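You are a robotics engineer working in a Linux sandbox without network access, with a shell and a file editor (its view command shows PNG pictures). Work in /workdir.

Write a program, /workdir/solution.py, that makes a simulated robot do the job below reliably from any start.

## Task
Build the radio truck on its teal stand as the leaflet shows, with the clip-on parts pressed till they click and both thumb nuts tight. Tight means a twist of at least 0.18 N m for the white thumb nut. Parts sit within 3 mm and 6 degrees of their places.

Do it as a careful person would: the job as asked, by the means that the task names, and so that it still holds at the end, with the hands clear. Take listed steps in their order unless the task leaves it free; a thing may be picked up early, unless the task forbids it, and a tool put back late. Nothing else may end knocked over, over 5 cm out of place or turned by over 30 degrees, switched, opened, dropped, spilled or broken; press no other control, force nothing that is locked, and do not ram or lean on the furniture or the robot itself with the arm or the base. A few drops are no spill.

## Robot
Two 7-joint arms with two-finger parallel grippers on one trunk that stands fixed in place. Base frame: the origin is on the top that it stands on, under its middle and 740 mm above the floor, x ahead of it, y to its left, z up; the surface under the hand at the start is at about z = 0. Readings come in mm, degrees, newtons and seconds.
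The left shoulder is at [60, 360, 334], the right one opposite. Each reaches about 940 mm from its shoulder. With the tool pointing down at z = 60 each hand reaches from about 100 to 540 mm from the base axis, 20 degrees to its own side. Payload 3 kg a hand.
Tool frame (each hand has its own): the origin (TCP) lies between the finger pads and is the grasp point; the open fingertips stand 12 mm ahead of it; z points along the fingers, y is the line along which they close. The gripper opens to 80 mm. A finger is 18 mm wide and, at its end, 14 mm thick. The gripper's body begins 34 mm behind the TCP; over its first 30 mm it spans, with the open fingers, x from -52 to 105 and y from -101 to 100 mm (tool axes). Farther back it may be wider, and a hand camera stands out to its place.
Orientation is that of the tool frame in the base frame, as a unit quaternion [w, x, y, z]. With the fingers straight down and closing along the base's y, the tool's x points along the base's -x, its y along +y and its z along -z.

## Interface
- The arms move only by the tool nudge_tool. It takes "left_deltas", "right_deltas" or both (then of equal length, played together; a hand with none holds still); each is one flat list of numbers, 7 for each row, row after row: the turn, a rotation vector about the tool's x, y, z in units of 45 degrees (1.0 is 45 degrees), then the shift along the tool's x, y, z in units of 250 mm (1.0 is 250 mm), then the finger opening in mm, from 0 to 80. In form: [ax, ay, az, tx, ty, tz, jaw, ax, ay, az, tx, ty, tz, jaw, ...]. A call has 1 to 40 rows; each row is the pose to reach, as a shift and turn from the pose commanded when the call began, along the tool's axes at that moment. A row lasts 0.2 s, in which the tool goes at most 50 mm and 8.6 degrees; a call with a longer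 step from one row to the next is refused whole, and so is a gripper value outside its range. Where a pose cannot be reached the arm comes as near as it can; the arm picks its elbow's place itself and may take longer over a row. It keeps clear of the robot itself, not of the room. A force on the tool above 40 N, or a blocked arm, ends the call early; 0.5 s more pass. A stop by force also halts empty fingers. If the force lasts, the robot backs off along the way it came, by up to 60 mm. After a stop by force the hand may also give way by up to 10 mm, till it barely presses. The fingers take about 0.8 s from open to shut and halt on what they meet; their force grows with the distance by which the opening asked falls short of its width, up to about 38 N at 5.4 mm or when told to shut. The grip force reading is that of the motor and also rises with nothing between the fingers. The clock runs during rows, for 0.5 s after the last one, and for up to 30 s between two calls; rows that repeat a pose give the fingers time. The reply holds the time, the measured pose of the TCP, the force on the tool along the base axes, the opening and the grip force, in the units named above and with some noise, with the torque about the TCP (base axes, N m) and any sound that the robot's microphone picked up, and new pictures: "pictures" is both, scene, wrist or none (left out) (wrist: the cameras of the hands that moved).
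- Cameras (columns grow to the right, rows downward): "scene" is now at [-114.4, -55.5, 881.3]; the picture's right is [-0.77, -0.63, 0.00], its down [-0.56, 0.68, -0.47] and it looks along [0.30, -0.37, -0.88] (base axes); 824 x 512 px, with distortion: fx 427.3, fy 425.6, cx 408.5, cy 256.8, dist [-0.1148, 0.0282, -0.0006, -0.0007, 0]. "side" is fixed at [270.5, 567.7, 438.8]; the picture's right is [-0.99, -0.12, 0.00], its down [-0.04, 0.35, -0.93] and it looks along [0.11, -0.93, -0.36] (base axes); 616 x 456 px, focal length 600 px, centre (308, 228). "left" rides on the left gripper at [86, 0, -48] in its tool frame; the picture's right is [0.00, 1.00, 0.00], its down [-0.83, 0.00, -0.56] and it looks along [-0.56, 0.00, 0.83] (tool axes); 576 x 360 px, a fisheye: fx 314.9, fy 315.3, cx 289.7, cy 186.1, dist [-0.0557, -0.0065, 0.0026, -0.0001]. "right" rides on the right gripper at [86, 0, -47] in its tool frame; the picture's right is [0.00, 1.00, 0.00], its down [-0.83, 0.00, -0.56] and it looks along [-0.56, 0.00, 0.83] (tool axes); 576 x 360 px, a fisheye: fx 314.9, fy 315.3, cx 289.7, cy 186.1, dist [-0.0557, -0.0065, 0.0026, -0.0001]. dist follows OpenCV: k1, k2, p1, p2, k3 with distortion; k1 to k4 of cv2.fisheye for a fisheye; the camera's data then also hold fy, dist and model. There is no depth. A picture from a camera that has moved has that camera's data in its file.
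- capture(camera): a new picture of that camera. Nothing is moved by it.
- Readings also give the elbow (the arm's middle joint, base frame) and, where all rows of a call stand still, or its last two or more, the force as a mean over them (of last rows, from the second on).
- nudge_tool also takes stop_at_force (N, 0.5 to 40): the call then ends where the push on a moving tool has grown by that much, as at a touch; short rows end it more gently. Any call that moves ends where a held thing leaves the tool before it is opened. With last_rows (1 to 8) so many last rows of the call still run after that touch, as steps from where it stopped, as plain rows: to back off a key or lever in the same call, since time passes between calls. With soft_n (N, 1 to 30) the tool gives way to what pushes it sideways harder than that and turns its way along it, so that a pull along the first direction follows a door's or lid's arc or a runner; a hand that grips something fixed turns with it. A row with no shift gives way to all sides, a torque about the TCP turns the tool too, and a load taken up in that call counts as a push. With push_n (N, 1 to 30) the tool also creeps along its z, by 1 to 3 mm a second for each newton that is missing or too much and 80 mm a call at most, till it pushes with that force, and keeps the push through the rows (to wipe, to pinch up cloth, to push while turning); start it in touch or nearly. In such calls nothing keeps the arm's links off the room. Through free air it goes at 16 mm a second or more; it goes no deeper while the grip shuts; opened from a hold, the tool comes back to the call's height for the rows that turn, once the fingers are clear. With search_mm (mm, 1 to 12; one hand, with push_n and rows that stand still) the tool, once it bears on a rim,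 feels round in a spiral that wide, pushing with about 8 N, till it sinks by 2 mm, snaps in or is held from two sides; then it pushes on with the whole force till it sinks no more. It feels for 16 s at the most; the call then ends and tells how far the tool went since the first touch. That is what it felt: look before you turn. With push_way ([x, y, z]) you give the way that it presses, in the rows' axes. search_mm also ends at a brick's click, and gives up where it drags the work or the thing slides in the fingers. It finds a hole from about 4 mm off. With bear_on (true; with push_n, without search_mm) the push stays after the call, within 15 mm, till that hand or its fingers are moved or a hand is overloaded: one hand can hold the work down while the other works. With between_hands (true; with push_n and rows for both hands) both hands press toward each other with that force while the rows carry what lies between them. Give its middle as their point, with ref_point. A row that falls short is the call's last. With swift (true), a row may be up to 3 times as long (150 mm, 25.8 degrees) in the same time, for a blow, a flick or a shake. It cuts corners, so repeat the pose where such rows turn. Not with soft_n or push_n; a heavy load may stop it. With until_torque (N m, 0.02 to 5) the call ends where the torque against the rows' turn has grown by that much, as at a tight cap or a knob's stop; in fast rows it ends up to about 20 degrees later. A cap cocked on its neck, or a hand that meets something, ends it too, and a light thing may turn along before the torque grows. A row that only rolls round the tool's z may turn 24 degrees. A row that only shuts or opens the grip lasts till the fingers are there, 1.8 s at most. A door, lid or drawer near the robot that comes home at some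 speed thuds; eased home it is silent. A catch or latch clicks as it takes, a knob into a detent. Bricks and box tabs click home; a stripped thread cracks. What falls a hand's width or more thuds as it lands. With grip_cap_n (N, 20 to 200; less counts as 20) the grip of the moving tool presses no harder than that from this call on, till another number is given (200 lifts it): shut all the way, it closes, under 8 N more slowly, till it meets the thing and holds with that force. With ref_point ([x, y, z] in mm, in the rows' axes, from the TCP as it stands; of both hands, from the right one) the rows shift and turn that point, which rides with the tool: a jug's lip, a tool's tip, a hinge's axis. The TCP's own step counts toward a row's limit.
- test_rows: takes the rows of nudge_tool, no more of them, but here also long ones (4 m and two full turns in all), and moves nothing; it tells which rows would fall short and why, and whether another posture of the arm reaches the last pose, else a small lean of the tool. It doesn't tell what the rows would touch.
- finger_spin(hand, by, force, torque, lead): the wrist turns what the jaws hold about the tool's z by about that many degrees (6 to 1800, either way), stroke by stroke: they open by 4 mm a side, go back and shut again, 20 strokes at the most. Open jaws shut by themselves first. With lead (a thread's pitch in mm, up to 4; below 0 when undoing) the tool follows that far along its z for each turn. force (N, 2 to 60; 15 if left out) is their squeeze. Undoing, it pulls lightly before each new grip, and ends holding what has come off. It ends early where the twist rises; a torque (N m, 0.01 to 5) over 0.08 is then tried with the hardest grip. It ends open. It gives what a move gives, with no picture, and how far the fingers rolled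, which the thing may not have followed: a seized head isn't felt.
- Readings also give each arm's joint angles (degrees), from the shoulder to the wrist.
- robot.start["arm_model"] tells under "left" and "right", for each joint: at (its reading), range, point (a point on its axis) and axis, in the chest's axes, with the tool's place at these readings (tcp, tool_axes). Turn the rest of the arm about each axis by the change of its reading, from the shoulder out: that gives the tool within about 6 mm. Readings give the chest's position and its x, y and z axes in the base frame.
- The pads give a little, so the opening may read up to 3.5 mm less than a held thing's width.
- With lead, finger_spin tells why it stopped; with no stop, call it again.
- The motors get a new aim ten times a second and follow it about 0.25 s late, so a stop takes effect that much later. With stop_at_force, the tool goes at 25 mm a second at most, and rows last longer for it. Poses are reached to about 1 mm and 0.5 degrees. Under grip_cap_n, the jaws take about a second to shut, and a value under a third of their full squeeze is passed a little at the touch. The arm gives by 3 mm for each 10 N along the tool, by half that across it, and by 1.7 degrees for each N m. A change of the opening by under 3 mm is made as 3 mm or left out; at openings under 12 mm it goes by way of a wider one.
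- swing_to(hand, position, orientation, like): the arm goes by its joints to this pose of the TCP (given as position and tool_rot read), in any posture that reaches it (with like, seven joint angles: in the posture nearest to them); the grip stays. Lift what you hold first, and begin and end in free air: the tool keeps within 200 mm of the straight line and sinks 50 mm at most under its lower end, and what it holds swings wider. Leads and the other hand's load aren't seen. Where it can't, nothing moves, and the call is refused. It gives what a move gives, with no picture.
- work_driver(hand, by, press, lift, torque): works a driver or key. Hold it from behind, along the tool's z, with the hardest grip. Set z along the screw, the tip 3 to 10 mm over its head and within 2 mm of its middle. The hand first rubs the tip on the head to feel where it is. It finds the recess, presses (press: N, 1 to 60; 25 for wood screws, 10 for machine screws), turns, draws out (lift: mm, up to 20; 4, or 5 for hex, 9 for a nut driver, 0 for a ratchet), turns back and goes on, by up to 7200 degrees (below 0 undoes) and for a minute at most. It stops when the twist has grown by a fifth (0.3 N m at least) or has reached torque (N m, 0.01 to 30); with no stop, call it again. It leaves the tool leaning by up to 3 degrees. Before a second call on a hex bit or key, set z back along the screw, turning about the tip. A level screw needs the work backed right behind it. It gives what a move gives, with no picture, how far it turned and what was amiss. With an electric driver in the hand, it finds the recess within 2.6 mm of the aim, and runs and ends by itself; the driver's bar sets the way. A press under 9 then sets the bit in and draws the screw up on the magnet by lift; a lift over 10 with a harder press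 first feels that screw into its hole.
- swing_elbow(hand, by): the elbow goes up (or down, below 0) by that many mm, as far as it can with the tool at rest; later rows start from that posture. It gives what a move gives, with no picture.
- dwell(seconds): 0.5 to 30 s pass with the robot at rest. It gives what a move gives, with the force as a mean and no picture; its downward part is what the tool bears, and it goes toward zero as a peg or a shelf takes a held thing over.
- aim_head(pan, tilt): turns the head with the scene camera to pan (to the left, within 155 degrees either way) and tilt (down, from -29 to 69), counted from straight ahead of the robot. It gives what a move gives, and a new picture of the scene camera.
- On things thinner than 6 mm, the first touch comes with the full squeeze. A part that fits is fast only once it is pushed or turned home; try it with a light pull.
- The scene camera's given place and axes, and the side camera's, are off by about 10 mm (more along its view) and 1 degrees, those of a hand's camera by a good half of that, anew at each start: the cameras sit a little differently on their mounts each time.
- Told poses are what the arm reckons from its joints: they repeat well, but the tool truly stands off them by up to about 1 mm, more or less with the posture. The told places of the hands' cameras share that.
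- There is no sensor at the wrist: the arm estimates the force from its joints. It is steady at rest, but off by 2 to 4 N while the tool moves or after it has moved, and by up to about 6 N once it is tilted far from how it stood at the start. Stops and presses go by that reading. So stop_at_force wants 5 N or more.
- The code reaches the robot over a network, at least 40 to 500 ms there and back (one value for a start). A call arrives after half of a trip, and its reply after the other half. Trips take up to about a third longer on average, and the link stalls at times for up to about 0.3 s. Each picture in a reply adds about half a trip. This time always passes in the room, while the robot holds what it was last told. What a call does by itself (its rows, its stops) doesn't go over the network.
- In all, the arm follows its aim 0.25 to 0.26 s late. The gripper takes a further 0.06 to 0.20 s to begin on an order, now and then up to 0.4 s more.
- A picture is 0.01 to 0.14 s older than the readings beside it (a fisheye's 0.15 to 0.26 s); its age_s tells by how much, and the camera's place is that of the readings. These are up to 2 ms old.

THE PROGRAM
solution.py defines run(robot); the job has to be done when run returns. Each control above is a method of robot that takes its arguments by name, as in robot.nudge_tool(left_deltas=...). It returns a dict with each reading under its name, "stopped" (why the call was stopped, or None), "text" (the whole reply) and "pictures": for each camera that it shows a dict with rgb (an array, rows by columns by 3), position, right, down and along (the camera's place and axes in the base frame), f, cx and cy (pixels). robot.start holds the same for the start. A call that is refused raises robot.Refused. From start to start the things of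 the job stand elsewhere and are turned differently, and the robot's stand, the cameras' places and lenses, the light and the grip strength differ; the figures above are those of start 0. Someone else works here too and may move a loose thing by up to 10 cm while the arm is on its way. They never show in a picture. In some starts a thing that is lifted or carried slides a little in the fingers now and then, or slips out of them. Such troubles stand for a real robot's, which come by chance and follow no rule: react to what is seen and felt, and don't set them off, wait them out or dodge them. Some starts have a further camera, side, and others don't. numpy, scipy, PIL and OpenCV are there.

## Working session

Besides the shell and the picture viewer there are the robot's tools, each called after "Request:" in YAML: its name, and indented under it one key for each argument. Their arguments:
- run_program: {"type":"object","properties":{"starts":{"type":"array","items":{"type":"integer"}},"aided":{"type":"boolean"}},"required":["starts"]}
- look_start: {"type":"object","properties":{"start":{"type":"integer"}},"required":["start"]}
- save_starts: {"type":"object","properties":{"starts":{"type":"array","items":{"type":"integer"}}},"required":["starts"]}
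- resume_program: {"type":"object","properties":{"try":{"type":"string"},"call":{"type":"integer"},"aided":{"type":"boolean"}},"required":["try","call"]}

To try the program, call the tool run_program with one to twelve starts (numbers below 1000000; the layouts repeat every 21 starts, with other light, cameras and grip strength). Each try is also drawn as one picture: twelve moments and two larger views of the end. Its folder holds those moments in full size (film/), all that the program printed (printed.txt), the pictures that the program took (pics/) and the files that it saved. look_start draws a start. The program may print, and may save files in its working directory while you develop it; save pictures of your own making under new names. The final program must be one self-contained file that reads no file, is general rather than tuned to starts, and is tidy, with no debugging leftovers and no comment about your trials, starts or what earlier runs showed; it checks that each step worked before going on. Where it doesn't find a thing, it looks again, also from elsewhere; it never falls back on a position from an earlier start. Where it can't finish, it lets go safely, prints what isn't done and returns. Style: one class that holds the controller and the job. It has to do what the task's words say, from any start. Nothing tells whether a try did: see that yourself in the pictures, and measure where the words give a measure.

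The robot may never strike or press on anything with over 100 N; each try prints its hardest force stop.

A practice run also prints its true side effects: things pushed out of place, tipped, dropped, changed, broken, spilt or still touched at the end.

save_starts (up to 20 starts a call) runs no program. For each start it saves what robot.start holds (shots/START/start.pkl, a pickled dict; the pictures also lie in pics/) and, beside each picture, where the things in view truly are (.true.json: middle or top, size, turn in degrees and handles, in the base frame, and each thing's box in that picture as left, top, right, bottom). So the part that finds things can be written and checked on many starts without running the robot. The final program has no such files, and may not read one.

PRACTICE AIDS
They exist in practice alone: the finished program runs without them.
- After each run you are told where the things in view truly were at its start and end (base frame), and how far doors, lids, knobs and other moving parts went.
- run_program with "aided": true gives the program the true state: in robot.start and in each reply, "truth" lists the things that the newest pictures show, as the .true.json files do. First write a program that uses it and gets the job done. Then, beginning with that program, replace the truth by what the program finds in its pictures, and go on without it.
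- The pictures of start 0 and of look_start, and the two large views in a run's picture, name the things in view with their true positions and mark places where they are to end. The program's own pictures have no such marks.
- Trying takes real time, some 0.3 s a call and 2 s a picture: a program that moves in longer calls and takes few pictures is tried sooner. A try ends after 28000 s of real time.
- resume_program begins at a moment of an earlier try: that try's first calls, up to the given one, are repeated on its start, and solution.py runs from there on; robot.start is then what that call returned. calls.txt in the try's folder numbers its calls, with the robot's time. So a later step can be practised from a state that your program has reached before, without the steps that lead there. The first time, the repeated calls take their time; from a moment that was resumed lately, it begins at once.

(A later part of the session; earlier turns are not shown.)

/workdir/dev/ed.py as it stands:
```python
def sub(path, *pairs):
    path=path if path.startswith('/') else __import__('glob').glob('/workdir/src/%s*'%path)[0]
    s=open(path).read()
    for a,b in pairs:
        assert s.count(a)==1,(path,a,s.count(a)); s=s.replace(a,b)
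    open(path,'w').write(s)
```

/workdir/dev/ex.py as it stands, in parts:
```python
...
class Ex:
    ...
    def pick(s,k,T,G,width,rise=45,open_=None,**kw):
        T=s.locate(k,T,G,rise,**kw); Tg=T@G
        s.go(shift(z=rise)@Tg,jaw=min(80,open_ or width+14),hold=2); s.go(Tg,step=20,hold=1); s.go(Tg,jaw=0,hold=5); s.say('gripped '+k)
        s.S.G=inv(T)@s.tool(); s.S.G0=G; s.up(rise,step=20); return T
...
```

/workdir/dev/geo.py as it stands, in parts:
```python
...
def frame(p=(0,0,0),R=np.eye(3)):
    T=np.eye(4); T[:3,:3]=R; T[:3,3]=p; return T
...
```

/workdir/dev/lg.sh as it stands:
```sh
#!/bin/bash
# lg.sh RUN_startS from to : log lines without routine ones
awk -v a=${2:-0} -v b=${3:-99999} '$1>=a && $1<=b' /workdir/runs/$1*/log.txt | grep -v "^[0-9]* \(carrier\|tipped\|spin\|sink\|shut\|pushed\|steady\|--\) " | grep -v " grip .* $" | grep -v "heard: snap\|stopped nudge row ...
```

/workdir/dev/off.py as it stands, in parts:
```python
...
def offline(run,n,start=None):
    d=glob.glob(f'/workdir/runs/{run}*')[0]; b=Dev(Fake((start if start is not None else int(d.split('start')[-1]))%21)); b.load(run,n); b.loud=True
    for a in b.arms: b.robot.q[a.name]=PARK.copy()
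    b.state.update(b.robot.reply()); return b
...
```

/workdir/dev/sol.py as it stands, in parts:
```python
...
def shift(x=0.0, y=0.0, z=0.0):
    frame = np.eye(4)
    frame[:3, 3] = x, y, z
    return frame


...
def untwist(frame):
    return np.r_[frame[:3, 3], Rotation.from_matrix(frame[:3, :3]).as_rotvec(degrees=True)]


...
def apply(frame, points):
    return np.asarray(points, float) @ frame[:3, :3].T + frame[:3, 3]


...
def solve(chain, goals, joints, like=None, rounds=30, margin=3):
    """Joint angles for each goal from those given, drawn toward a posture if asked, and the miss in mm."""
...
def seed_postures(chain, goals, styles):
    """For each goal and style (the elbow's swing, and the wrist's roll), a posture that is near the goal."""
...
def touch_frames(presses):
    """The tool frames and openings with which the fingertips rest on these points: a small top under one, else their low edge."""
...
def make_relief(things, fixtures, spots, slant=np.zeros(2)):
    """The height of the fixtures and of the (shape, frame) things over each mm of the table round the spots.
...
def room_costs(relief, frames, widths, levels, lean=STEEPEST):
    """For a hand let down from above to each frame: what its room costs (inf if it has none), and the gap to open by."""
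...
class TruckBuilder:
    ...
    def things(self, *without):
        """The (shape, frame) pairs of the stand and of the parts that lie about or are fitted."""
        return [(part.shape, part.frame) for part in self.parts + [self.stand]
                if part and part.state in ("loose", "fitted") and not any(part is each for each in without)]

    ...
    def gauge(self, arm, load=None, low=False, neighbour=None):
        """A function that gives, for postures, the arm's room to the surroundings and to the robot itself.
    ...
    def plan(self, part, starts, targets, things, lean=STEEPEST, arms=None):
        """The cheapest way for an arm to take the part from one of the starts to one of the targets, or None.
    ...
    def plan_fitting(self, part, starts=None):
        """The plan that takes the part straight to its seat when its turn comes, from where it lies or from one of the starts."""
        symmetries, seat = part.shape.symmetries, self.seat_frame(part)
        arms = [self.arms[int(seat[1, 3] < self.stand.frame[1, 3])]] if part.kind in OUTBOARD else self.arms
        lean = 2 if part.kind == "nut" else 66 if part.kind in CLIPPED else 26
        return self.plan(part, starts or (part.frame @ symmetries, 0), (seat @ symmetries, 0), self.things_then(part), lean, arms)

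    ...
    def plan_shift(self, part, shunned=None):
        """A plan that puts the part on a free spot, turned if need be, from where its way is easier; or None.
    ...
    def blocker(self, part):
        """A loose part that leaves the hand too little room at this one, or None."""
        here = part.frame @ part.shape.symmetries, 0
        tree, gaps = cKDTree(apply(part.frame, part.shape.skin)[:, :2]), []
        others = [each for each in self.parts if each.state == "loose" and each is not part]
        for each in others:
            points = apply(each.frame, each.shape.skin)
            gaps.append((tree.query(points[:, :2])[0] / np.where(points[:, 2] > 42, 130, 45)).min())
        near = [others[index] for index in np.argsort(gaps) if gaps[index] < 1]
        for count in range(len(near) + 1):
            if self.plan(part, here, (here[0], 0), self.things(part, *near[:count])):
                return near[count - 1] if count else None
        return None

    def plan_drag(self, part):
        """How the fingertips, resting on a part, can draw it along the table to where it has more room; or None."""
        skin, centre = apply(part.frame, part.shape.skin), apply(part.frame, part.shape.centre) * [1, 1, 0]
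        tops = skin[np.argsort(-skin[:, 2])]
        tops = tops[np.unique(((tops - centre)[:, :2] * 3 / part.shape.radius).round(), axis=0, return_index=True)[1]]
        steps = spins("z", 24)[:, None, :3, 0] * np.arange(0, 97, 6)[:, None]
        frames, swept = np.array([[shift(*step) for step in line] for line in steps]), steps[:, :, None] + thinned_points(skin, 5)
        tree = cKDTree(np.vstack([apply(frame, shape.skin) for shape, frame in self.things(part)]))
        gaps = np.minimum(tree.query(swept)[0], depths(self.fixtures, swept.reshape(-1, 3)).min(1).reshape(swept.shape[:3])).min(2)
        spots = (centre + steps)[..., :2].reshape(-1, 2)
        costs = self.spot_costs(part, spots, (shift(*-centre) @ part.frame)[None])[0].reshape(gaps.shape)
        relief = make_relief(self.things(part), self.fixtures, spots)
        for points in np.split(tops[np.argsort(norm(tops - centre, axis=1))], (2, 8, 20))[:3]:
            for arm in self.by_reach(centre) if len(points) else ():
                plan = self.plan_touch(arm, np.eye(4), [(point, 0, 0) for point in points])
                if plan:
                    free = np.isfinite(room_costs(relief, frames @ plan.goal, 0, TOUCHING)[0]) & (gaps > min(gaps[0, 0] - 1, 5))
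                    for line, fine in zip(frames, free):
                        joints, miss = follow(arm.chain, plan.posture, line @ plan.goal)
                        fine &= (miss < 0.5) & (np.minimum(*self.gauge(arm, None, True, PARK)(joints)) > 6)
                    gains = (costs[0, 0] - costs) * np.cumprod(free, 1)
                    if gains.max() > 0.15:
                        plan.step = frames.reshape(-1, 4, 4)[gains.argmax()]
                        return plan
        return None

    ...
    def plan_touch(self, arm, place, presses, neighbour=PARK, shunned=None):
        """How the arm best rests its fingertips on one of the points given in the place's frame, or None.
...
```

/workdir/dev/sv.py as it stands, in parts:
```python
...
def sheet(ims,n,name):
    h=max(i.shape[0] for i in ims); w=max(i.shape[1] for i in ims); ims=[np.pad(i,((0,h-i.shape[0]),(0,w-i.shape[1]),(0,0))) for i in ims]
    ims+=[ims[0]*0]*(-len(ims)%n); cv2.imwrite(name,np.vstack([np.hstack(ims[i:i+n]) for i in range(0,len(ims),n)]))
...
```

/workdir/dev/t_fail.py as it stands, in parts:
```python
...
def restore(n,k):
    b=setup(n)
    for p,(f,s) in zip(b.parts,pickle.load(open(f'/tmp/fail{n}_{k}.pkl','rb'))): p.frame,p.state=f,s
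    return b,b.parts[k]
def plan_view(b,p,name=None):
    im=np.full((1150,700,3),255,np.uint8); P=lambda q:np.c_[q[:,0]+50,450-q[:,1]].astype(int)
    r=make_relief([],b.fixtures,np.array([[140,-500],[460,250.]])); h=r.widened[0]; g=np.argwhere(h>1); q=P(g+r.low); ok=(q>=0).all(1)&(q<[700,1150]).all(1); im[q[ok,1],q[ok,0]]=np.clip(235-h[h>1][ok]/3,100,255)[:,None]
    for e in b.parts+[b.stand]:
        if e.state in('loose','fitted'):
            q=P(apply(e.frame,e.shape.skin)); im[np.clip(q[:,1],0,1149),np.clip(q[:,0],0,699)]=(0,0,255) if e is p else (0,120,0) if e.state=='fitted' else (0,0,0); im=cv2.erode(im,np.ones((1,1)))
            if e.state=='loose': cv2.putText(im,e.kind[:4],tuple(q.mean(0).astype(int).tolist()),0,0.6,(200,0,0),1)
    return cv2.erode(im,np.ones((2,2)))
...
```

View /workdir/runs/060_start4/film.png

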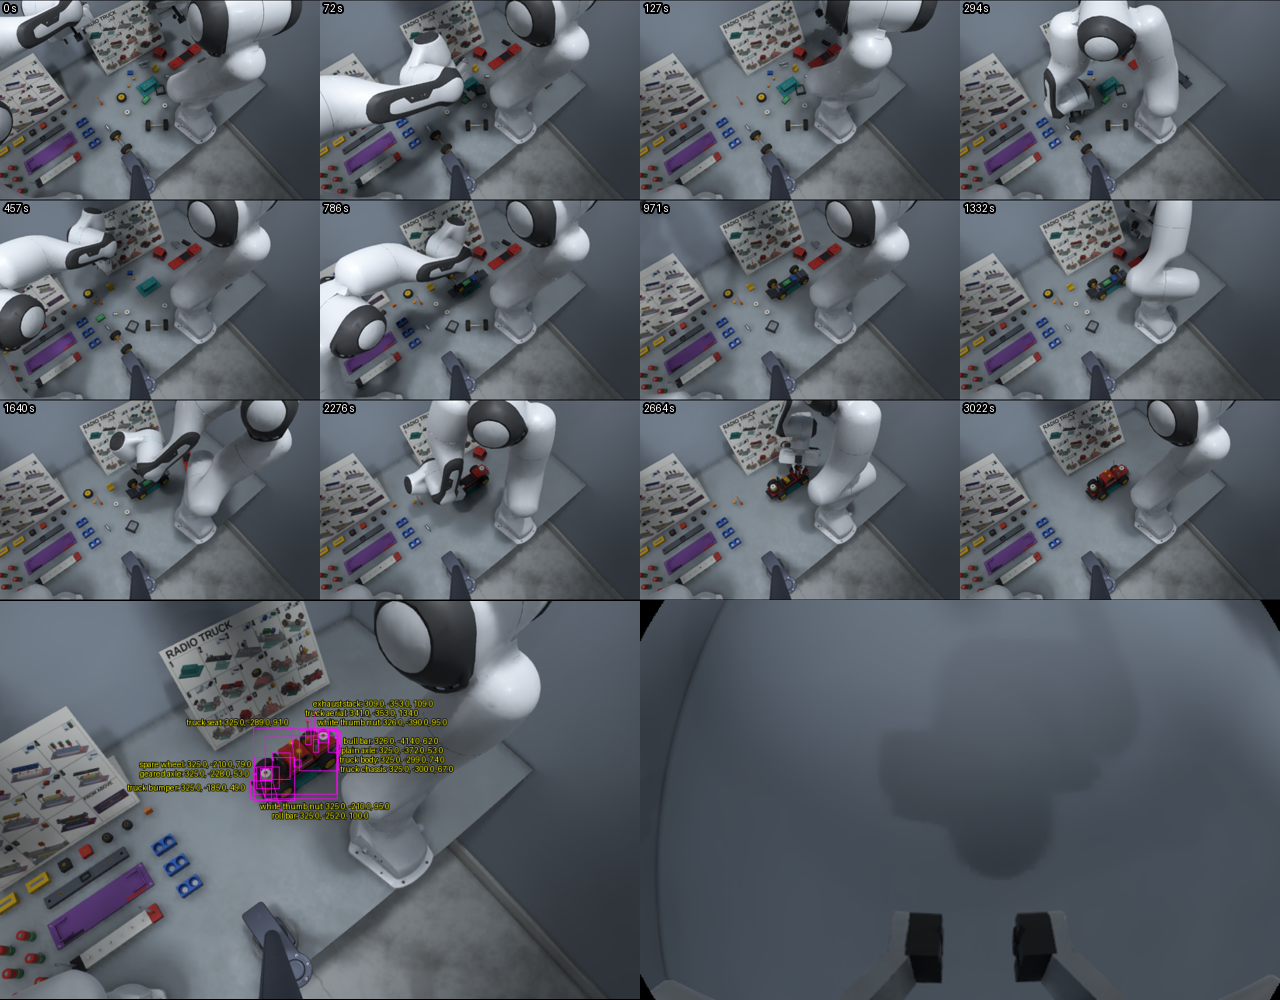

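```bash
cd /workdir; cat dev/off.py dev/t_fail.py dev/t_all.py; cat src/40_kin.py | head -130; ls runs/060_start5/*.pkl | tr '\n' ' '; dev/lg.sh 060_start5 0 600 | head -70
```

```text
from wrap import *
from fake import Fake
def offline(run,n,start=None):
    d=glob.glob(f'/workdir/runs/{run}*')[0]; b=Dev(Fake((start if start is not None else int(d.split('start')[-1]))%21)); b.load(run,n); b.loud=True
    for a in b.arms: b.robot.q[a.name]=PARK.copy()
    b.state.update(b.robot.reply()); return b
def why(b,part,targets,around=None,there=None,lean=180,tag=''):
    h=b.holds[part.kind]; starts=part.frame@part.shape.symmetries; picks,places=starts[:,None]@h.frames,targets[:40,None]@h.frames
    ex=np.where(-places[...,2,2]<np.cos(np.radians(lean)),np.inf,0)
    bd=h.costs+least_costs(h,starts,0,75)+least_costs(h,targets,0,min(lean,75)); g=np.flatnonzero(np.isfinite(bd))
    sp=lambda F:np.vstack([F[:,:2,3]-part.shape.radius-30,F[:,:2,3]+part.shape.radius+30])
    A=make_relief(b.things(part) if around is None else around,b.fixtures,sp(starts)); B=make_relief(b.things(part) if there is None else there,b.fixtures,sp(targets))
    g=np.random.default_rng(0).permutation(g)[:max(60,2400//len(picks))]
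    t,_=room_costs(A,picks[:,g],h.widths[g],TAKING); l,_=room_costs(B,places[:,g],h.widths[g],LEAVING); f=np.array([hold_fits(h,i) for i in g])
    ft,fl=np.isfinite(t).any(0)&f,np.isfinite(l).any(0)&f; s=''
    for a in b.arms:
        s+=' %s pick %d place %d'%(a.name,sum(b.approach(a,picks[:,g[i]],t[:,i],(part.shape,inv(h.frames[g[i]])),PARK) is not None for i in np.flatnonzero(ft)[:20]),sum(b.approach(a,places[:,g[i]],l[:,i],(part.shape,inv(h.frames[g[i]])),PARK) is not None for i in np.flatnonzero(fl)[:20]))
    print(tag,part.kind,part.frame[:3,3].round(),'n',len(g),'take',ft.sum(),'leave',fl.sum(),'all',(ft&fl).sum(),s,flush=True)
from t_all import *
from off import why
def restore(n,k):
    b=setup(n)
    for p,(f,s) in zip(b.parts,pickle.load(open(f'/tmp/fail{n}_{k}.pkl','rb'))): p.frame,p.state=f,s
    return b,b.parts[k]
def plan_view(b,p,name=None):
    im=np.full((1150,700,3),255,np.uint8); P=lambda q:np.c_[q[:,0]+50,450-q[:,1]].astype(int)
    r=make_relief([],b.fixtures,np.array([[140,-500],[460,250.]])); h=r.widened[0]; g=np.argwhere(h>1); q=P(g+r.low); ok=(q>=0).all(1)&(q<[700,1150]).all(1); im[q[ok,1],q[ok,0]]=np.clip(235-h[h>1][ok]/3,100,255)[:,None]
    for e in b.parts+[b.stand]:
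        if e.state in('loose','fitted'):
            q=P(apply(e.frame,e.shape.skin)); im[np.clip(q[:,1],0,1149),np.clip(q[:,0],0,699)]=(0,0,255) if e is p else (0,120,0) if e.state=='fitted' else (0,0,0); im=cv2.erode(im,np.ones((1,1)))
            if e.state=='loose': cv2.putText(im,e.kind[:4],tuple(q.mean(0).astype(int).tolist()),0,0.6,(200,0,0),1)
    return cv2.erode(im,np.ones((2,2)))
if __name__=='__main__':
  ims=[]
  for a in sys.argv[1:]:
    n,k=map(int,a.split('_')); b,p=restore(n,k); why(b,p,b.seat_frame(p)@p.shape.symmetries,tag=a); ims.append(cv2.resize(plan_view(b,p),None,fx=.42,fy=.42,interpolation=cv2.INTER_AREA))
  from sv import sheet; sheet(ims,5,'/workdir/m1.png')
from wrap import *
from sv import true_frames
from fake import Fake
import sys
def setup(n):
    b=Dev(Fake(n)); b.loud=True; b.quiet=('shift',); b.save=lambda:0; st=pickle.load(open(f'/workdir/dev/stock/stock{n}.pkl','rb')); b.set_stand(st[0]); b.set_room(*st[1])
    for a in b.arms: b.robot.q[a.name]=PARK.copy()
    b.state.update(b.robot.reply()); TF=true_frames(n,b.kit)
    for (kind,carrier,place),(f,state) in zip(STEPS,st[2]):
        if state=='lost': f=[T for k,T in TF if k==kind][0]
        b.parts.append(Record(kind=kind,shape=b.kit[kind],carrier=next(p for p in b.parts+[b.stand] if p.kind==carrier),seat=shift(*place),state='loose',step=len(b.parts),home=False,frame=f,tries=0,views=[]))
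    b.out=[]
    def move(p,pl): b.out.append('>%s:%s%.1f/%.1f'%(p.kind[:4],pl.arm.name[0],pl.cost,pl.after)+('' if abs(pl.rest[2,:3]@p.frame[2,:3])>0.95 and pl.rest[2,2]*p.frame[2,2]>-0.5 else str(pl.rest[2,:3].round().astype(int)).replace(' ',''))); p.frame=pl.rest
    b.move=move
    def drag(p,pl): b.out.append('DRAG:%s:%s%.1f%s'%(p.kind[:4],pl.arm.name[0],pl.cost,pl.step[:2,3].round())); p.frame=pl.step@p.frame
    b.drag=drag
    return b
def drop(b,p,rng,pose,lo,hi,gap):
    p.state='lost'
    while p.state=='lost':
        T=shift(rng.uniform(lo[0],hi[0]),b.stand.frame[1,3]+rng.uniform(lo[1],hi[1]))@turn('z',rng.uniform(0,360))@p.shape.templates[pose].pose; P=apply(T,p.shape.skin[::3])
        if min(cdist(P,apply(f,s.skin[::5])).min() for s,f in b.things())>gap and depths(b.mounts,P).min()>gap and depths(b.easel,P).min()>0 and P[:,1].min()>b.wall: p.frame,p.state=T,'loose'
def fit_all(b,parts):
    for p in parts: p.frame,p.state,p.home=b.seat_frame(p),'fitted',True
def sim(n):
    b=setup(n); out=b.out; t0=time.time()
    b.clear_site(); out.append('(%.0fs)'%(time.time()-t0))
    for p in b.parts:
        t=time.time(); b.choose_twin(p); pl=b.ready(p)
        if not pl or pl.cost>2.6 or time.time()-t>25: out.append('%s=%s'%(p.kind[:5].upper(),'%s%.1f'%(pl.arm.name[0],pl.cost) if pl else 'XX')+('(%.0fs)'%(time.time()-t) if time.time()-t>25 else ''))
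        if not pl: pickle.dump([(q.frame,q.state) for q in b.parts],open(f'/tmp/fail{n}_{p.step}.pkl','wb'))
        fit_all(b,[p])
    import resource
    print(n,b.stand.frame[:2,3],'%.0fs'%(time.time()-t0),'%dMB'%(resource.getrusage(0).ru_maxrss//1000),' '.join(out),flush=True)
if __name__=='__main__':
  for n in map(int,sys.argv[1:]): sim(n)

# ---------------------------------------------------------------- arm kinematics

DOWN = np.diag([-1.0, 1.0, -1.0, 1.0])
STYLES = ((0, 0), (-35, 0), (35, 0), (-70, 0), (70, 0), (20, 145), (-20, -145), (45, 100), (-45, -100),
          (100, -140), (-100, 140))


def make_chain(start, hand):
    model = start["arm_model"][hand]
    axes, chest = np.array(start["chest axes"], float).T, np.array(start["chest position"], float)
    tool = shift(*(axes @ model["tcp"] + chest))
    tool[:3, :3] = Rotation.from_matrix(axes @ np.array(model["tool_axes"]).T).as_matrix()
    ways = unit(np.array(model["axis"]) @ axes.T)
    cross = np.array([np.cross(np.eye(3), way) for way in ways])
    return Record(at=np.array(model["at"]), limits=np.array(model["range"], float), axes=ways, tool=tool,
                  points=np.array(model["point"]) @ axes.T + chest, cross=cross, square=cross @ cross)


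def links(chain, joints):
    """For each posture, how each link has moved from the model's posture."""
    angles = np.radians(np.atleast_2d(joints) - chain.at)[:, :, None, None]
    turns = np.eye(3) + np.sin(angles) * chain.cross + (1 - np.cos(angles)) * chain.square
    frames = np.zeros(turns.shape[:2] + (4, 4))
    frames[..., :3, :3], frames[..., 3, 3] = turns, 1
    frames[..., :3, 3] = chain.points - (turns @ chain.points[:, :, None])[..., 0]
    for joint in range(1, 7):
        frames[:, joint] = frames[:, joint - 1] @ frames[:, joint]
    return frames


def tool_of(chain, joints):
    return links(chain, joints)[:, 6] @ chain.tool


def solve(chain, goals, joints, like=None, rounds=30, margin=3):
    """Joint angles for each goal from those given, drawn toward a posture if asked, and the miss in mm."""
    goals = np.reshape(goals, (-1, 4, 4))
    joints = np.array(np.broadcast_to(joints, (len(goals), 7)), float)
    for left in range(rounds, 0, -1):
        frames = links(chain, joints)
        tools = frames[:, 6] @ chain.tool
        ways = (frames[..., :3, :3] @ chain.axes[:, :, None])[..., 0]
        points = (frames[..., :3, :3] @ chain.points[:, :, None])[..., 0] + frames[..., :3, 3]
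        slopes = np.concatenate([np.cross(ways, tools[:, None, :3, 3] - points) / 300, ways], 2)
        turns = Rotation.from_matrix(goals[:, :3, :3] @ tools[:, :3, :3].transpose(0, 2, 1)).as_rotvec()
        error = np.c_[(goals[:, :3, 3] - tools[:, :3, 3]) / 300, turns]
        pull = np.zeros_like(joints)
        if like is not None and left > 8:
            pull = np.radians(like - joints) * [0.06, 0.06, 0.6, 0.06, 0.09, 0.06, 0.02]
        normal = slopes.transpose(0, 2, 1) @ slopes + (0.02 if left > 8 else 1e-4) * np.eye(6)
        rest = error - (pull[:, None] @ slopes)[:, 0]
        step = pull + (slopes @ np.linalg.solve(normal, rest[..., None]))[..., 0]
        step *= np.minimum(1, 0.5 / (abs(step).max(1) + 1e-9))[:, None]
        joints = np.clip(joints + np.degrees(step), chain.limits[:, 0] + margin, chain.limits[:, 1] - margin)
    return joints, 300 * norm(error, axis=1)


def seed_postures(chain, goals, styles):
    """For each goal and style (the elbow's swing, and the wrist's roll), a posture that is near the goal."""
    goals, (elbows, rolls) = np.repeat(goals, len(styles), 0), np.tile(styles, (len(goals), 1)).T
    wrist = goals[:, :3, 3] - 207 * goals[:, :3, 2] - chain.points[1]
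    bearing = np.degrees(np.arctan2(wrist[:, 1], wrist[:, 0]))
    x, y = goals[:, :3, 0], goals[:, :3, 1]
    heading = np.degrees(np.arctan2(-x[:, 1] - y[:, 0], y[:, 1] - x[:, 0]))
    joints = np.where(rolls[:, None] == 0, [0.0, 10, 0, 125, 0, 40, 0], [0.0, 14, 0, 155, 0, -10, 0])
    joints[:, 0], joints[:, 2], joints[:, 4] = chain.axes[0, 2] * bearing - 0.8 * elbows, elbows, rolls
    joints[:, 6] = (chain.axes[0, 2] * (bearing - heading) - rolls + 225) % 360 - 225
    return joints


def strain(distance):
    """Roughly how awkward it is for an arm to work this far from its shoulder's axis."""
    return np.maximum(0, 330 - distance) / 80 + np.maximum(0, distance - 660) / 70


def arm_balls(chain):
    """Balls that cover the arm in the model's posture: link, centre and radius."""
    _, shoulder, upper, elbow, _, wrist, flange = chain.points
    fore = chain.axes[4] * np.sign(chain.axes[4] @ (wrist - elbow))
    side, up = chain.axes[5] * chain.axes[0, 2], -chain.tool[:3, 2]
    knuckle = flange + 107 * up
    balls = [(0, shoulder + s * 68 * chain.axes[1], 62) for s in BOTH]
    balls += [(1, shoulder + share * (upper - shoulder), 62) for share in (0.3, 0.6)] + [(2, upper, 62)]
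    balls += [(2, elbow + s * 62 * chain.axes[3], 60) for s in BOTH]
    balls += [(3, wrist - back * fore, 62) for back in (370, 300, 235)]
    balls += [(4, wrist - back * fore + out * side, radius)
              for back, out, radius in ((175, 30, 52), (135, 78, 42), (68, 80, 42), (0, 80, 50))]
    balls += [(5, wrist + 15 * side, 58), (5, knuckle + 38 * up, 50), (5, knuckle - 15 * up, 54)]
    hand = [(0, 0, -155, 50), (0, 0, -118, 50), (92, 0, -64, 27), (55, 0, -80, 18), (-40, 0, -62, 24)]
    hand += [(0, y, z, radius) for y in (-80, -40, 0, 40, 80) for z, radius in ((-54, 25), (-80, 31))]
    hand += [(0, y, -10, 24) for y in (-42, -14, 14, 42)]
    balls += [(6, apply(chain.tool, ball[:3]), ball[3]) for ball in hand]
    link, centre, radius = map(np.array, zip(*balls))
    return Record(link=link, centre=centre, radius=radius.astype(float))


def ball_centres(chain, balls, joints):
    frames = links(chain, joints)[:, np.minimum(balls.link, 6)]
    return (frames[..., :3, :3] @ balls.centre[:, :, None])[..., 0] + frames[..., :3, 3]


def between(start, end, shares):
    """Frames along the straight way from one frame to another."""
    step = untwist(inv(start) @ end)
    return np.array([start @ twist(step * share) for share in shares])


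def follow(chain, joints, frames):
    """The postures that the arm takes along these frames when it moves its joints least, and its misses."""
    postures, misses = [], []
    for frame in frames:
        joints, miss = solve(chain, frame, joints, rounds=4)
        postures.append(joints[0])
        misses.append(miss[0])
    return np.array(postures), np.array(misses)



def cover(points, size=24):
    """Centres and radii of balls that cover the points."""
    cells = np.unique(np.floor(points / size), axis=0, return_inverse=True)[1].ravel()
    groups = [points[cells == cell] for cell in range(cells.max() + 1)]
    centres = np.array([(group.min(0) + group.max(0)) / 2 for group in groups])
    return centres, np.array([norm(group - centre, axis=1).max() for group, centre in zip(groups, centres)])
runs/060_start5/state105.pkl runs/060_start5/state123.pkl runs/060_start5/state143.pkl runs/060_start5/state160.pkl runs/060_start5/state198.pkl runs/060_start5/state233.pkl runs/060_start5/state255.pkl runs/060_start5/state295.pkl runs/060_start5/state326.pkl runs/060_start5/state356.pkl runs/060_start5/state405.pkl runs/060_start5/state440.pkl runs/060_start5/state490.pkl runs/060_start5/state525.pkl runs/060_start5/state563.pkl runs/060_start5/state577.pkl runs/060_start5/state619.pkl runs/060_start5/state634.pkl runs/060_start5/state644.pkl runs/060_start5/state658.pkl runs/060_start5/state669.pkl runs/060_start5/state681.pkl runs/060_start5/state696.pkl runs/060_start5/state710.pkl runs/060_start5/state723.pkl runs/060_start5/state822.pkl runs/060_start5/views.pkl 21 mount left [-9.4 0.3 6.5 -0.1 3.8 -5.2] [329.7 -196.3 -0.4] [0.14 2299]
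41 mount left [-1.3 3.3 9.8 -0.4 0.3 0.3] [325.3 -199.6 -0.1] [0.57 4665]
90 mount right [1.8 1.1 -8.5 0.4 0.2 -0.7] [324.8 -198.8 -0.1] [0.66 2368]
105 found exhaust 0.65 [520.2 -66.9 6.9] [1.0 -0.0 -0.0]
105 shift bull bar right 3.64 2.46 [368.68 -436.90]
123 shift battery left 1.12 0.56 [460.00 -161.32]
143 shift nut left 0.46 0.13 [415.00 123.68]
160 == chassis right 2.26 [0 0 18 -37 0 176] 8.00 4.00 [24 24]
198 == motor left 1.51 [8 3 20 0 0 0] 8.00 2.00 [0 0]
224 pecks [1.27] at [0.0 0.0 0.0] [-0.3 -0.1 -0.0]
233 == battery left 0.56 [0 0 20 0 0 0] 8.00 4.00 [0 0]
255 == receiver left 0.97 [-1 0 19 0 -8 0] 8.00 4.00 [8 7]
272 pecks [1.20] at [0.0 0.0 0.0] [-0.5 0.5 0.1]
290 pecks [1.1 1.4 1.5 1.3 1.2 1.4 1.6 1.4 4.0 4.1 3.8 3.9 1.3] at [-2.8 -0.0 0.4] [-2.0 0.2 0.3]
295 == geared axle right 0.19 [0 43 4 0 0 90] 8.00 4.00 [15 0]
326 == plain axle left 0.16 [0 43 4 0 0 90] 8.00 4.00 [15 0]
356 shift bumper left 1.99 0.96 [202.83 22.45]
373 == bumper left 0.96 [-11 0 16 -13 0 180] 8.00 4.00 [7 7]
396 pecks [1.38] at [0.0 0.0 0.0] [0.2 0.2 0.0]
405 == bull bar right 2.46 [16 0 11 0 56 0] 8.00 4.00 [33 56]
431 pecks [2.06] at [0.0 0.0 0.0] [-0.3 0.1 -0.4]
440 == body right 1.66 [12 0 18 -25 0 178] 8.00 4.00 [15 15]
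448 inspect battery 9.46 0.92 [-1.5 -0.3 1.6 -0.0 -24.1 -1.7]
490 == spare wheel left 0.41 [0 0 17 0 0 0] 8.00 4.00 [0 0]
525 == nut left 0.13 [0 0 15 0 0 180] 8.00 4.00 [0 0]
563 == nut left 2.40 [4 0 15 0 0 180] 8.00 4.00 [0 0]
577 shift nut left 3.72 0.53 [205.00 18.68]
582 place nut 0.03 [-2.9 -1.2 -0.0 -0.0 -0.0 0.0] 1
```

```bash
cd /workdir; awk '$1>=563 && $1<=660' runs/060_start5/log.txt | cut -c1-170 | head -50; awk '$1>=440 && $1<=490' runs/060_start5/log.txt | cut -c1-170 | head -40
```

```text
563 carrier [1.2 -0.5 -0.1 -0.0 -0.0 -0.3] [0.41 29]
563 inspect nut 2.03 1.14 [-0.2 2.0 -1.0 -0.1 -0.1 0.0]
563 -- nut 1 709s
563 == nut left 2.40 [4 0 15 0 0 180] 8.00 4.00 [0 0]
577 -- nut 2 717s
577 shift nut left 3.72 0.53 [205.00 18.68]
582 place nut 0.03 [-2.9 -1.2 -0.0 -0.0 -0.0 0.0] 1
606 review exhaust 0.37
606 found nut 1.57 [172.2 -308.9 6.7] [0.0 -0.0 1.0]
606 seek nut 9 []
606 no plan nut [172.2 -308.9 -0.1] [0.0 -0.0 1.0]
619 place nut 1.11 [-0.1 -0.3 -0.4 -0.1 -0.1 -0.1] 9
619 -- nut 3 761s
619 no plan nut [172.1 -309.1 -0.5] [0.0 -0.0 1.0]
634 place nut 1.10 [-0.2 0.0 -0.5 0.0 -0.1 -0.1] 10
634 -- nut 4 781s
634 no plan nut [171.8 -309.1 -1.0] [0.0 -0.0 1.0]
644 place nut 1.10 [0.1 -0.0 -0.1 0.1 -0.1 -0.1] 10
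644 review exhaust 0.28
644 -- nut 5 799s
644 no plan nut [171.9 -309.1 -1.1] [0.0 -0.0 1.0]
658 place nut 1.05 [0.1 0.1 -0.2 0.0 -0.1 -0.3] 10
658 -- nut 6 820s
658 no plan nut [172.0 -309.0 -1.3] [0.0 -0.0 1.0]
440 -- body 1 500s
440 == body right 1.66 [12 0 18 -25 0 178] 8.00 4.00 [15 15]
448 carrier [0.1 -0.3 0.3 -0.0 0.1 -0.2] [0.41 785]
448 inspect battery 9.46 0.92 [-1.5 -0.3 1.6 -0.0 -24.1 -1.7]
461 carrier [0.6 0.5 -0.8 -0.0 0.2 -0.6] [0.31 938]
461 inspect battery 0.94 0.89 [-0.1 -0.3 -0.1 2.2 -0.7 0.1]
461 carrier [0.1 -0.3 0.3 -0.0 0.1 -0.2] [0.41 785]
461 inspect geared axle 1.23 0.83 [0.1 -0.3 -1.2 -0.0 0.1 -0.1]
461 carrier [0.1 -0.3 0.3 -0.0 0.1 -0.2] [0.41 785]
461 inspect plain axle 1.76 0.75 [-0.7 -0.9 -1.5 0.0 -0.1 0.3]
466 place body 1.13 [-0.2 -0.0 0.2 -0.0 -0.2 0.1] 6
468 place body 1.09 [-0.1 -0.1 -0.1 -0.1 0.0 0.0] 7
470 shut 55.30 55.40 34.70 [0.2 -0.2 -0.3 0.2 0.2 0.0]
478 carrier [0.1 -0.3 0.3 -0.0 0.1 -0.2] [0.41 785]
480 carrier [0.1 -0.3 0.3 -0.0 0.1 -0.2] [0.41 785]
482 carrier [0.1 -0.3 0.3 -0.0 0.1 -0.2] [0.41 785]
484 sink [-0.4 0.3 -0.0] [-0.8 -0.6 -0.7]
485 tipped [4 3 4 3 3 3 12 35 43 43 42 39 36 36 30 26]
486 sink [-0.0 0.0 0.5] [1.8 -0.6 0.7]
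490 carrier [1.1 -0.2 0.1 0.0 0.0 -0.0] [0.47 10]
490 inspect body 1.68 1.12 [-1.3 -0.2 -1.2 0.4 -0.1 -0.4]
490 -- spare wheel 1 549s
490 == spare wheel left 0.41 [0 0 17 0 0 0] 8.00 4.00 [0 0]
```

```bash
cd /workdir/dev; cat > t_drag.py <<'E'
from off import *
from t_fail import restore,plan_view
import sys
def case(a):
    if ':' in a:
        r,n,k=a.split(':'); b=offline(r,int(n)); return b,b.parts[int(k)]
    return restore(*map(int,a.split('_')))
if __name__=='__main__':
  ims=[]
  for a in sys.argv[1:]:
    b,part=case(a); ims.append(cv2.resize(plan_view(b,part),None,fx=.5,fy=.5,interpolation=cv2.INTER_AREA))
    skin=apply(part.frame,part.shape.skin); c=apply(part.frame,part.shape.centre)
    tops = skin[np.argsort(-skin[:, 2])]
    tops = tops[np.unique(((tops - c)[:, :2] * 3 / part.shape.radius).round(), axis=0, return_index=True)[1]]
    frames,op=touch_frames([(p,0,0) for p in tops]); relief=make_relief(b.things(),b.fixtures,frames[:,:2,3])
    costs=room_costs(relief,shift(z=3)@frames,op,TOUCHING)[0]; ok=np.isfinite(costs)
    print(a,part.kind,c,len(frames),'room',ok.sum())
    for arm in b.arms:
        F=frames[ok]; F=F[np.random.default_rng(0).permutation(len(F))[:150]]
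        if not len(F): continue
        seeds=seed_postures(arm.chain,F,STYLES); j,m=solve(arm.chain,np.repeat(F,len(STYLES),0),seeds,seeds,margin=5); room,robot=b.gauge(arm,None,True,PARK)(j)
        r=m<0.5; print(' ',arm.name,'ik',r.sum(),'room',(r&(room>8)).sum(),'robot max',robot[r&(room>8)].max(initial=-99).round(1),np.sort(robot[r&(room>8)])[::-1][:200:20].round())
  from sv import sheet; sheet(ims,4,'/workdir/m1.png')
E
../py t_drag.py 060_start5:619:11 10_10 3_1 2_12 2>&1 | cut -c1-200 | head -30
```

```text
060_start5:619:11 nut [ 172.05 -309.14    6.33] 4884 room 0
10_10 nut [  16.88 -257.67    6.86] 4884 room 0
3_1 motor [85.85 36.78  9.37] 2640 room 13
  left ik 13 room 0 robot max -99.0 []
  right ik 62 room 47 robot max 23.4 [ 23.   3. -77.]
2_12 roll bar [446.51 290.62   7.29] 2904 room 747
  left ik 909 room 866 robot max 207.8 [208. 199. 196. 192. 189. 185. 183. 180. 178. 175.]
  right ik 581 room 530 robot max 182.9 [183. 177. 166. 156. 152. 149. 148. 145. 143. 139.]
```

View /workdir/m1.png

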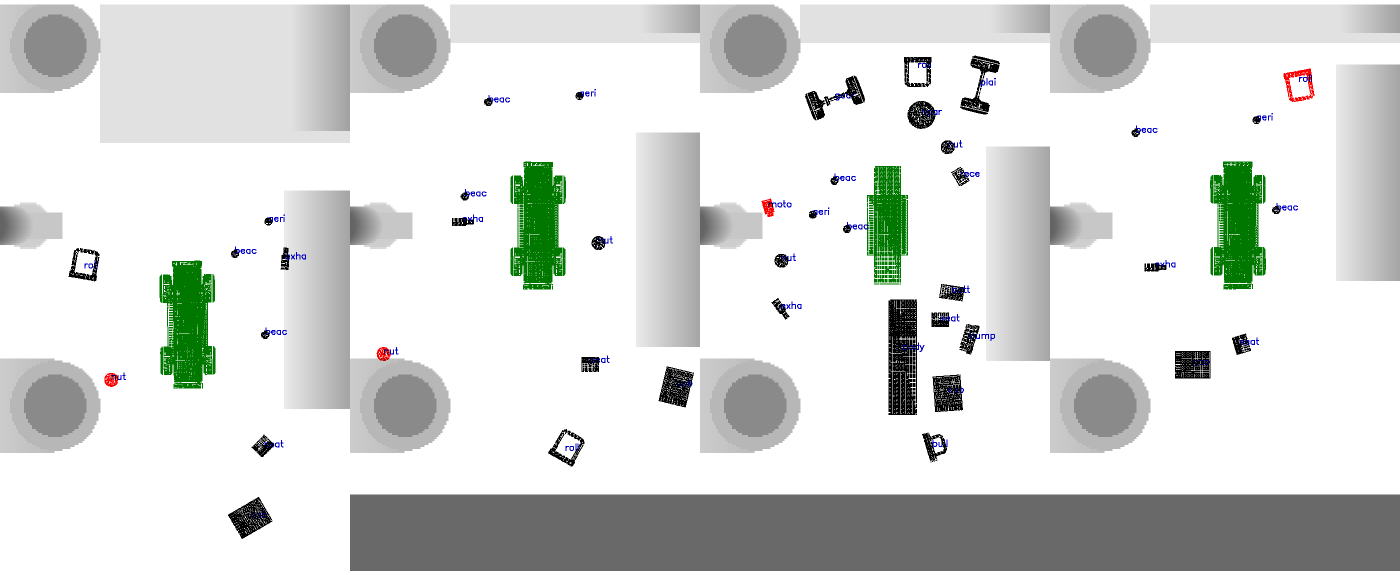

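```bash
cd /workdir; cat dev/x_probe.py; cat runs/057_start1/printed.txt | cut -c1-220 | head -30
```

```text
import sys,os; sys.path.insert(0,'/workdir/dev')
from wrap import *
import re
def body(b):
    b.find_stand(); L,R=b.arms
    b.park(R); b.park(L)
    cases=[(L,(60,-360),a,z,lean,yaw) for a,z,lean,yaw in ((113,17,45,0),(70,17,45,0),(70,17,30,0),(70,60,0,0),(70,60,0,90),(40,17,45,0))]
    cases+=[(L,(10,0),a,z,lean,yaw) for a,z,lean,yaw in ((0,17,45,0),(0,17,0,0),(0,17,0,90),(0,17,0,180),(-40,17,45,0),(-40,17,0,0),(-90,17,45,0),(-90,17,0,0),(-90,17,0,90),(0,80,0,180),(0,130,0,180))]
    for arm,c,a,z,lean,yaw in cases:
        out=turn('z',a)[:3,0]; far=230 if c[1] else 200
        F=lambda r,z:shift(c[0]+r*out[0],c[1]+r*out[1],z)@turn('z',a)@turn('y',lean)@turn('z',180+yaw)@DOWN
        best=None
        for arm in b.arms:
            b.park(b.other(arm)) if arm is L else None
            j,cost=b.best_postures(arm,F(far,170)[None],STYLES)
            if np.isfinite(cost[0]) and (best is None or cost[0]<best[0]): best=cost[0],arm,j[0]
        if best is None: print(c,a,z,lean,yaw,'no posture'); continue
        arm=best[1]; b.park(b.other(arm)); arm.jaw=24.
        if not b.travel(arm,best[2]): print('no travel'); continue
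        rs=far-4*np.arange(39); steps=[untwist(inv(arm.aim)@F(r,z)) for r in rs]
        t=b.robot.test_rows(**{arm.name+'_deltas':[float(v) for s in steps for v in (*s[3:]/45,*s[:3]/250,24.)]})['text']
        m=re.search(r'rows? (\d+)',t); print(c,a,z,lean,yaw,arm.name,'cam out' if (F(0,0)[:3,0]@out)>0.3 else '', 'first short at r=',m and rs[int(m.group(1))-1],t[:110].replace('\n',' '))
run=runner(body)
(60, -360) 113 17 45 0 no posture
(60, -360) 70 17 45 0 right cam out first short at r= 106 right hand would fall short: row 32, 33, 34, 35, 36, 37, 38, 39 (row 32: the arm would meet the robot's body; 
(60, -360) 70 17 30 0 left cam out first short at r= 122 left hand would fall short: row 28, 29, 30, 31, 32, 33, 34, 35, 36, 37, 38, 39 (row 28: the arm would meet the
(60, -360) 70 60 0 0 left cam out first short at r= 170 left hand would fall short: row 16, 17, 18, 19, 20, 21, 22, 23, 24, 25, 26, 27, 28, 29, 30, 31, 32, 33, 34, 35
(60, -360) 70 60 0 90 left  first short at r= 202 left hand would fall short: row 8, 9, 10, 11, 12, 13, 14, 15, 16, 17, 18, 19, 20, 21, 22, 23, 24, 25, 26, 27, 
(60, -360) 40 17 45 0 left cam out first short at r= 106 left hand would fall short: row 32, 33, 34, 35, 36, 37, 38, 39 (row 32: the arm would meet the robot's body; s
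(10, 0) 0 17 45 0 left cam out first short at r= None every row is in reach
(10, 0) 0 17 0 0 left cam out first short at r= 72 left hand would fall short: row 33, 34, 35, 36, 37, 38, 39 (row 33: the arm would meet the robot's body; short
(10, 0) 0 17 0 90 left  first short at r= 120 left hand would fall short: row 21, 22, 23, 24, 25, 26, 27, 28, 29, 30, 31, 32, 33, 34, 35, 36, 37, 38, 39 (ro
(10, 0) 0 17 0 180 left  first short at r= 128 left hand would fall short: row 19, 20, 21, 22, 23, 24, 25, 26, 27, 28, 29, 30, 31, 32, 33, 34, 35, 36, 37, 38
(10, 0) -40 17 45 0 left cam out first short at r= None every row is in reach
(10, 0) -40 17 0 0 left cam out first short at r= 72 left hand would fall short: row 33, 34, 35, 36, 37, 38, 39 (row 33: the arm would meet the robot's body; short
(10, 0) -90 17 45 0 no posture
(10, 0) -90 17 0 0 no posture
(10, 0) -90 17 0 90 no posture
(10, 0) 0 80 0 180 left  first short at r= 104 left hand would fall short: row 25, 26, 27, 28, 29, 30, 31, 32, 33, 34, 35, 36, 37, 38, 39 (row 25: the arm wo
(10, 0) 0 130 0 180 left  first short at r= 92 left hand would fall short: row 28, 29, 30, 31, 32, 33, 34, 35, 36, 37, 38, 39 (row 28: the arm would meet the
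calls 36 21 s cpu 4 MB 201
```

```bash
cd /workdir/dev; cat > t_x.py <<'E'
from t_drag import *
for a in sys.argv[1:]:
    b,p=case(a); t=time.time(); b.loud=True
    o=b.blocker(p); print(a,'blocker',o and (o.kind,o.frame[:3,3]),'%.0fs'%(time.time()-t))
    here=p.frame@p.shape.symmetries,0
    others=[e for e in b.parts if e.state=='loose' and e is not p]
    pl=b.plan(p,here,here,b.things(p)); print(' in place',pl and (pl.arm.name,pl.cost,untwist(pl.pick.goal@inv(DOWN)).round()))
    pl=b.plan(p,here,here,b.things(p,*others)); print(' in place alone',pl and (pl.arm.name,pl.cost,untwist(pl.pick.goal@inv(DOWN)).round()))
    if o:
        pl=b.plan_shift(o,p); print(' shift blocker',pl and (pl.cost,pl.after,pl.rest[:2,3]))
    keep=b.parts; b.parts=[e if e.state!='loose' or e is p else Record(**{**vars(e),'state':'lost'}) for e in keep]
    pl=b.plan_fitting(p); print(' fit alone',pl and pl.cost); pl=b.plan_shift(p); print(' shift alone',pl and (pl.cost,pl.after,pl.rest[:2,3])); b.parts=keep
E
../py t_x.py 3_1 2_12 2>&1 | cut -c1-200 | head -30
```

```text
3_1 blocker None 1s
 in place None
 in place alone None
 fit alone None
 shift alone (np.float64(4.388200724439736), np.float64(1.9580078802009544), array([ 141.7 , -128.95]))
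2_12 blocker None 0s
 in place ('left', np.float64(2.6523111285167307), array([444., 306.,  17., -21.,  17.,  99.]))
 in place alone ('left', np.float64(2.6523111285167307), array([444., 306.,  17., -21.,  17.,  99.]))
 fit alone None
 shift alone (np.float64(2.6370573104497526), np.float64(3.9102372391843487), array([415.  , 334.71]))
```

```bash
cd /workdir/dev; cat ed.py; cat > e1.py <<'E'
from ed import *
sub('60_',('''        here = part.frame @ part.shape.symmetries, 0
        tree, gaps = cKDTree''','''        tree, gaps = cKDTree'''),
('''        near = [others[index] for index in np.argsort(gaps) if gaps[index] < 1]
        for count in range(len(near) + 1):
            if self.plan(part, here, (here[0], 0), self.things(part, *near[:count])):
                return near[count - 1] if count else None
        return None
''','''        near, found = [others[index] for index in np.argsort(gaps) if gaps[index] < 1], None
        for each in near:
            each.state = "ignored"
            if self.plan_fitting(part) or self.plan_shift(part):
                found = each
                break
        for each in near:
            each.state = "loose"
        return found
'''),
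('''plan = self.plan_touch(arm, np.eye(4), [(point, 0, 0) for point in points])''','''plan = self.plan_touch(arm, np.eye(4), [(point, 0) for point in points], steps=(7.5, 58))'''),
)
E
grep -n "touch_frames\|PRESSES\|far_post\|\.opening\|openings" ../src/*.py | cut -c1-170
```

```text
def sub(path, *pairs):
    path=path if path.startswith('/') else __import__('glob').glob('/workdir/src/%s*'%path)[0]
    s=open(path).read()
    for a,b in pairs:
        assert s.count(a)==1,(path,a,s.count(a)); s=s.replace(a,b)
    open(path,'w').write(s)
../src/30_vision.py:268:    ends = PAD_EDGES + [0, view.opening / 2, 0]
../src/45_grip.py:36:PRESSES = {
../src/45_grip.py:74:def touch_frames(presses):
../src/45_grip.py:75:    """The tool frames and openings with which the fingertips rest on these points: a small top under one, else their low edge."""
../src/45_grip.py:76:    frames, openings = [], []
../src/45_grip.py:83:            openings.append(opening)
../src/45_grip.py:84:    return np.array(frames), np.array(openings, float)
../src/50_robot.py:98:        view.tool, view.opening = self.tool(arm), self.state[arm.name + "_gripper_width"]
../src/70_handle.py:92:            if distance < 8 and angle < 12 and (part.kind in AXLES or abs(view.opening - part.squeezed) < 2.5):
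../src/75_seat.py:8:        frames, openings = touch_frames(presses)
../src/75_seat.py:11:        costs = room_costs(relief, shift(z=3) @ frames, openings, TOUCHING)[0]
../src/75_seat.py:19:            plan.arm, plan.frame, plan.opening = arm, inv(place) @ plan.goal, openings[plan.index]
../src/75_seat.py:22:    def far_post(self, part):
../src/75_seat.py:27:        return self.plan_touch(self.other(arm), part.carrier.frame, [self.far_post(part)], posture)
../src/75_seat.py:31:        self.set_jaw(plan.arm, plan.opening)
../src/75_seat.py:89:            post = apply(part.carrier.frame, self.far_post(part)[0]) if part.kind in OUTBOARD else None
../src/75_seat.py:90:            plan = self.plan_touch(arm, part.frame, PRESSES[part.kind], shunned=post)
../src/75_seat.py:101:            self.note("thumb", part.kind, plan.arm.name, plan.cost, untwist(plan.frame @ inv(DOWN)), plan.opening)
```

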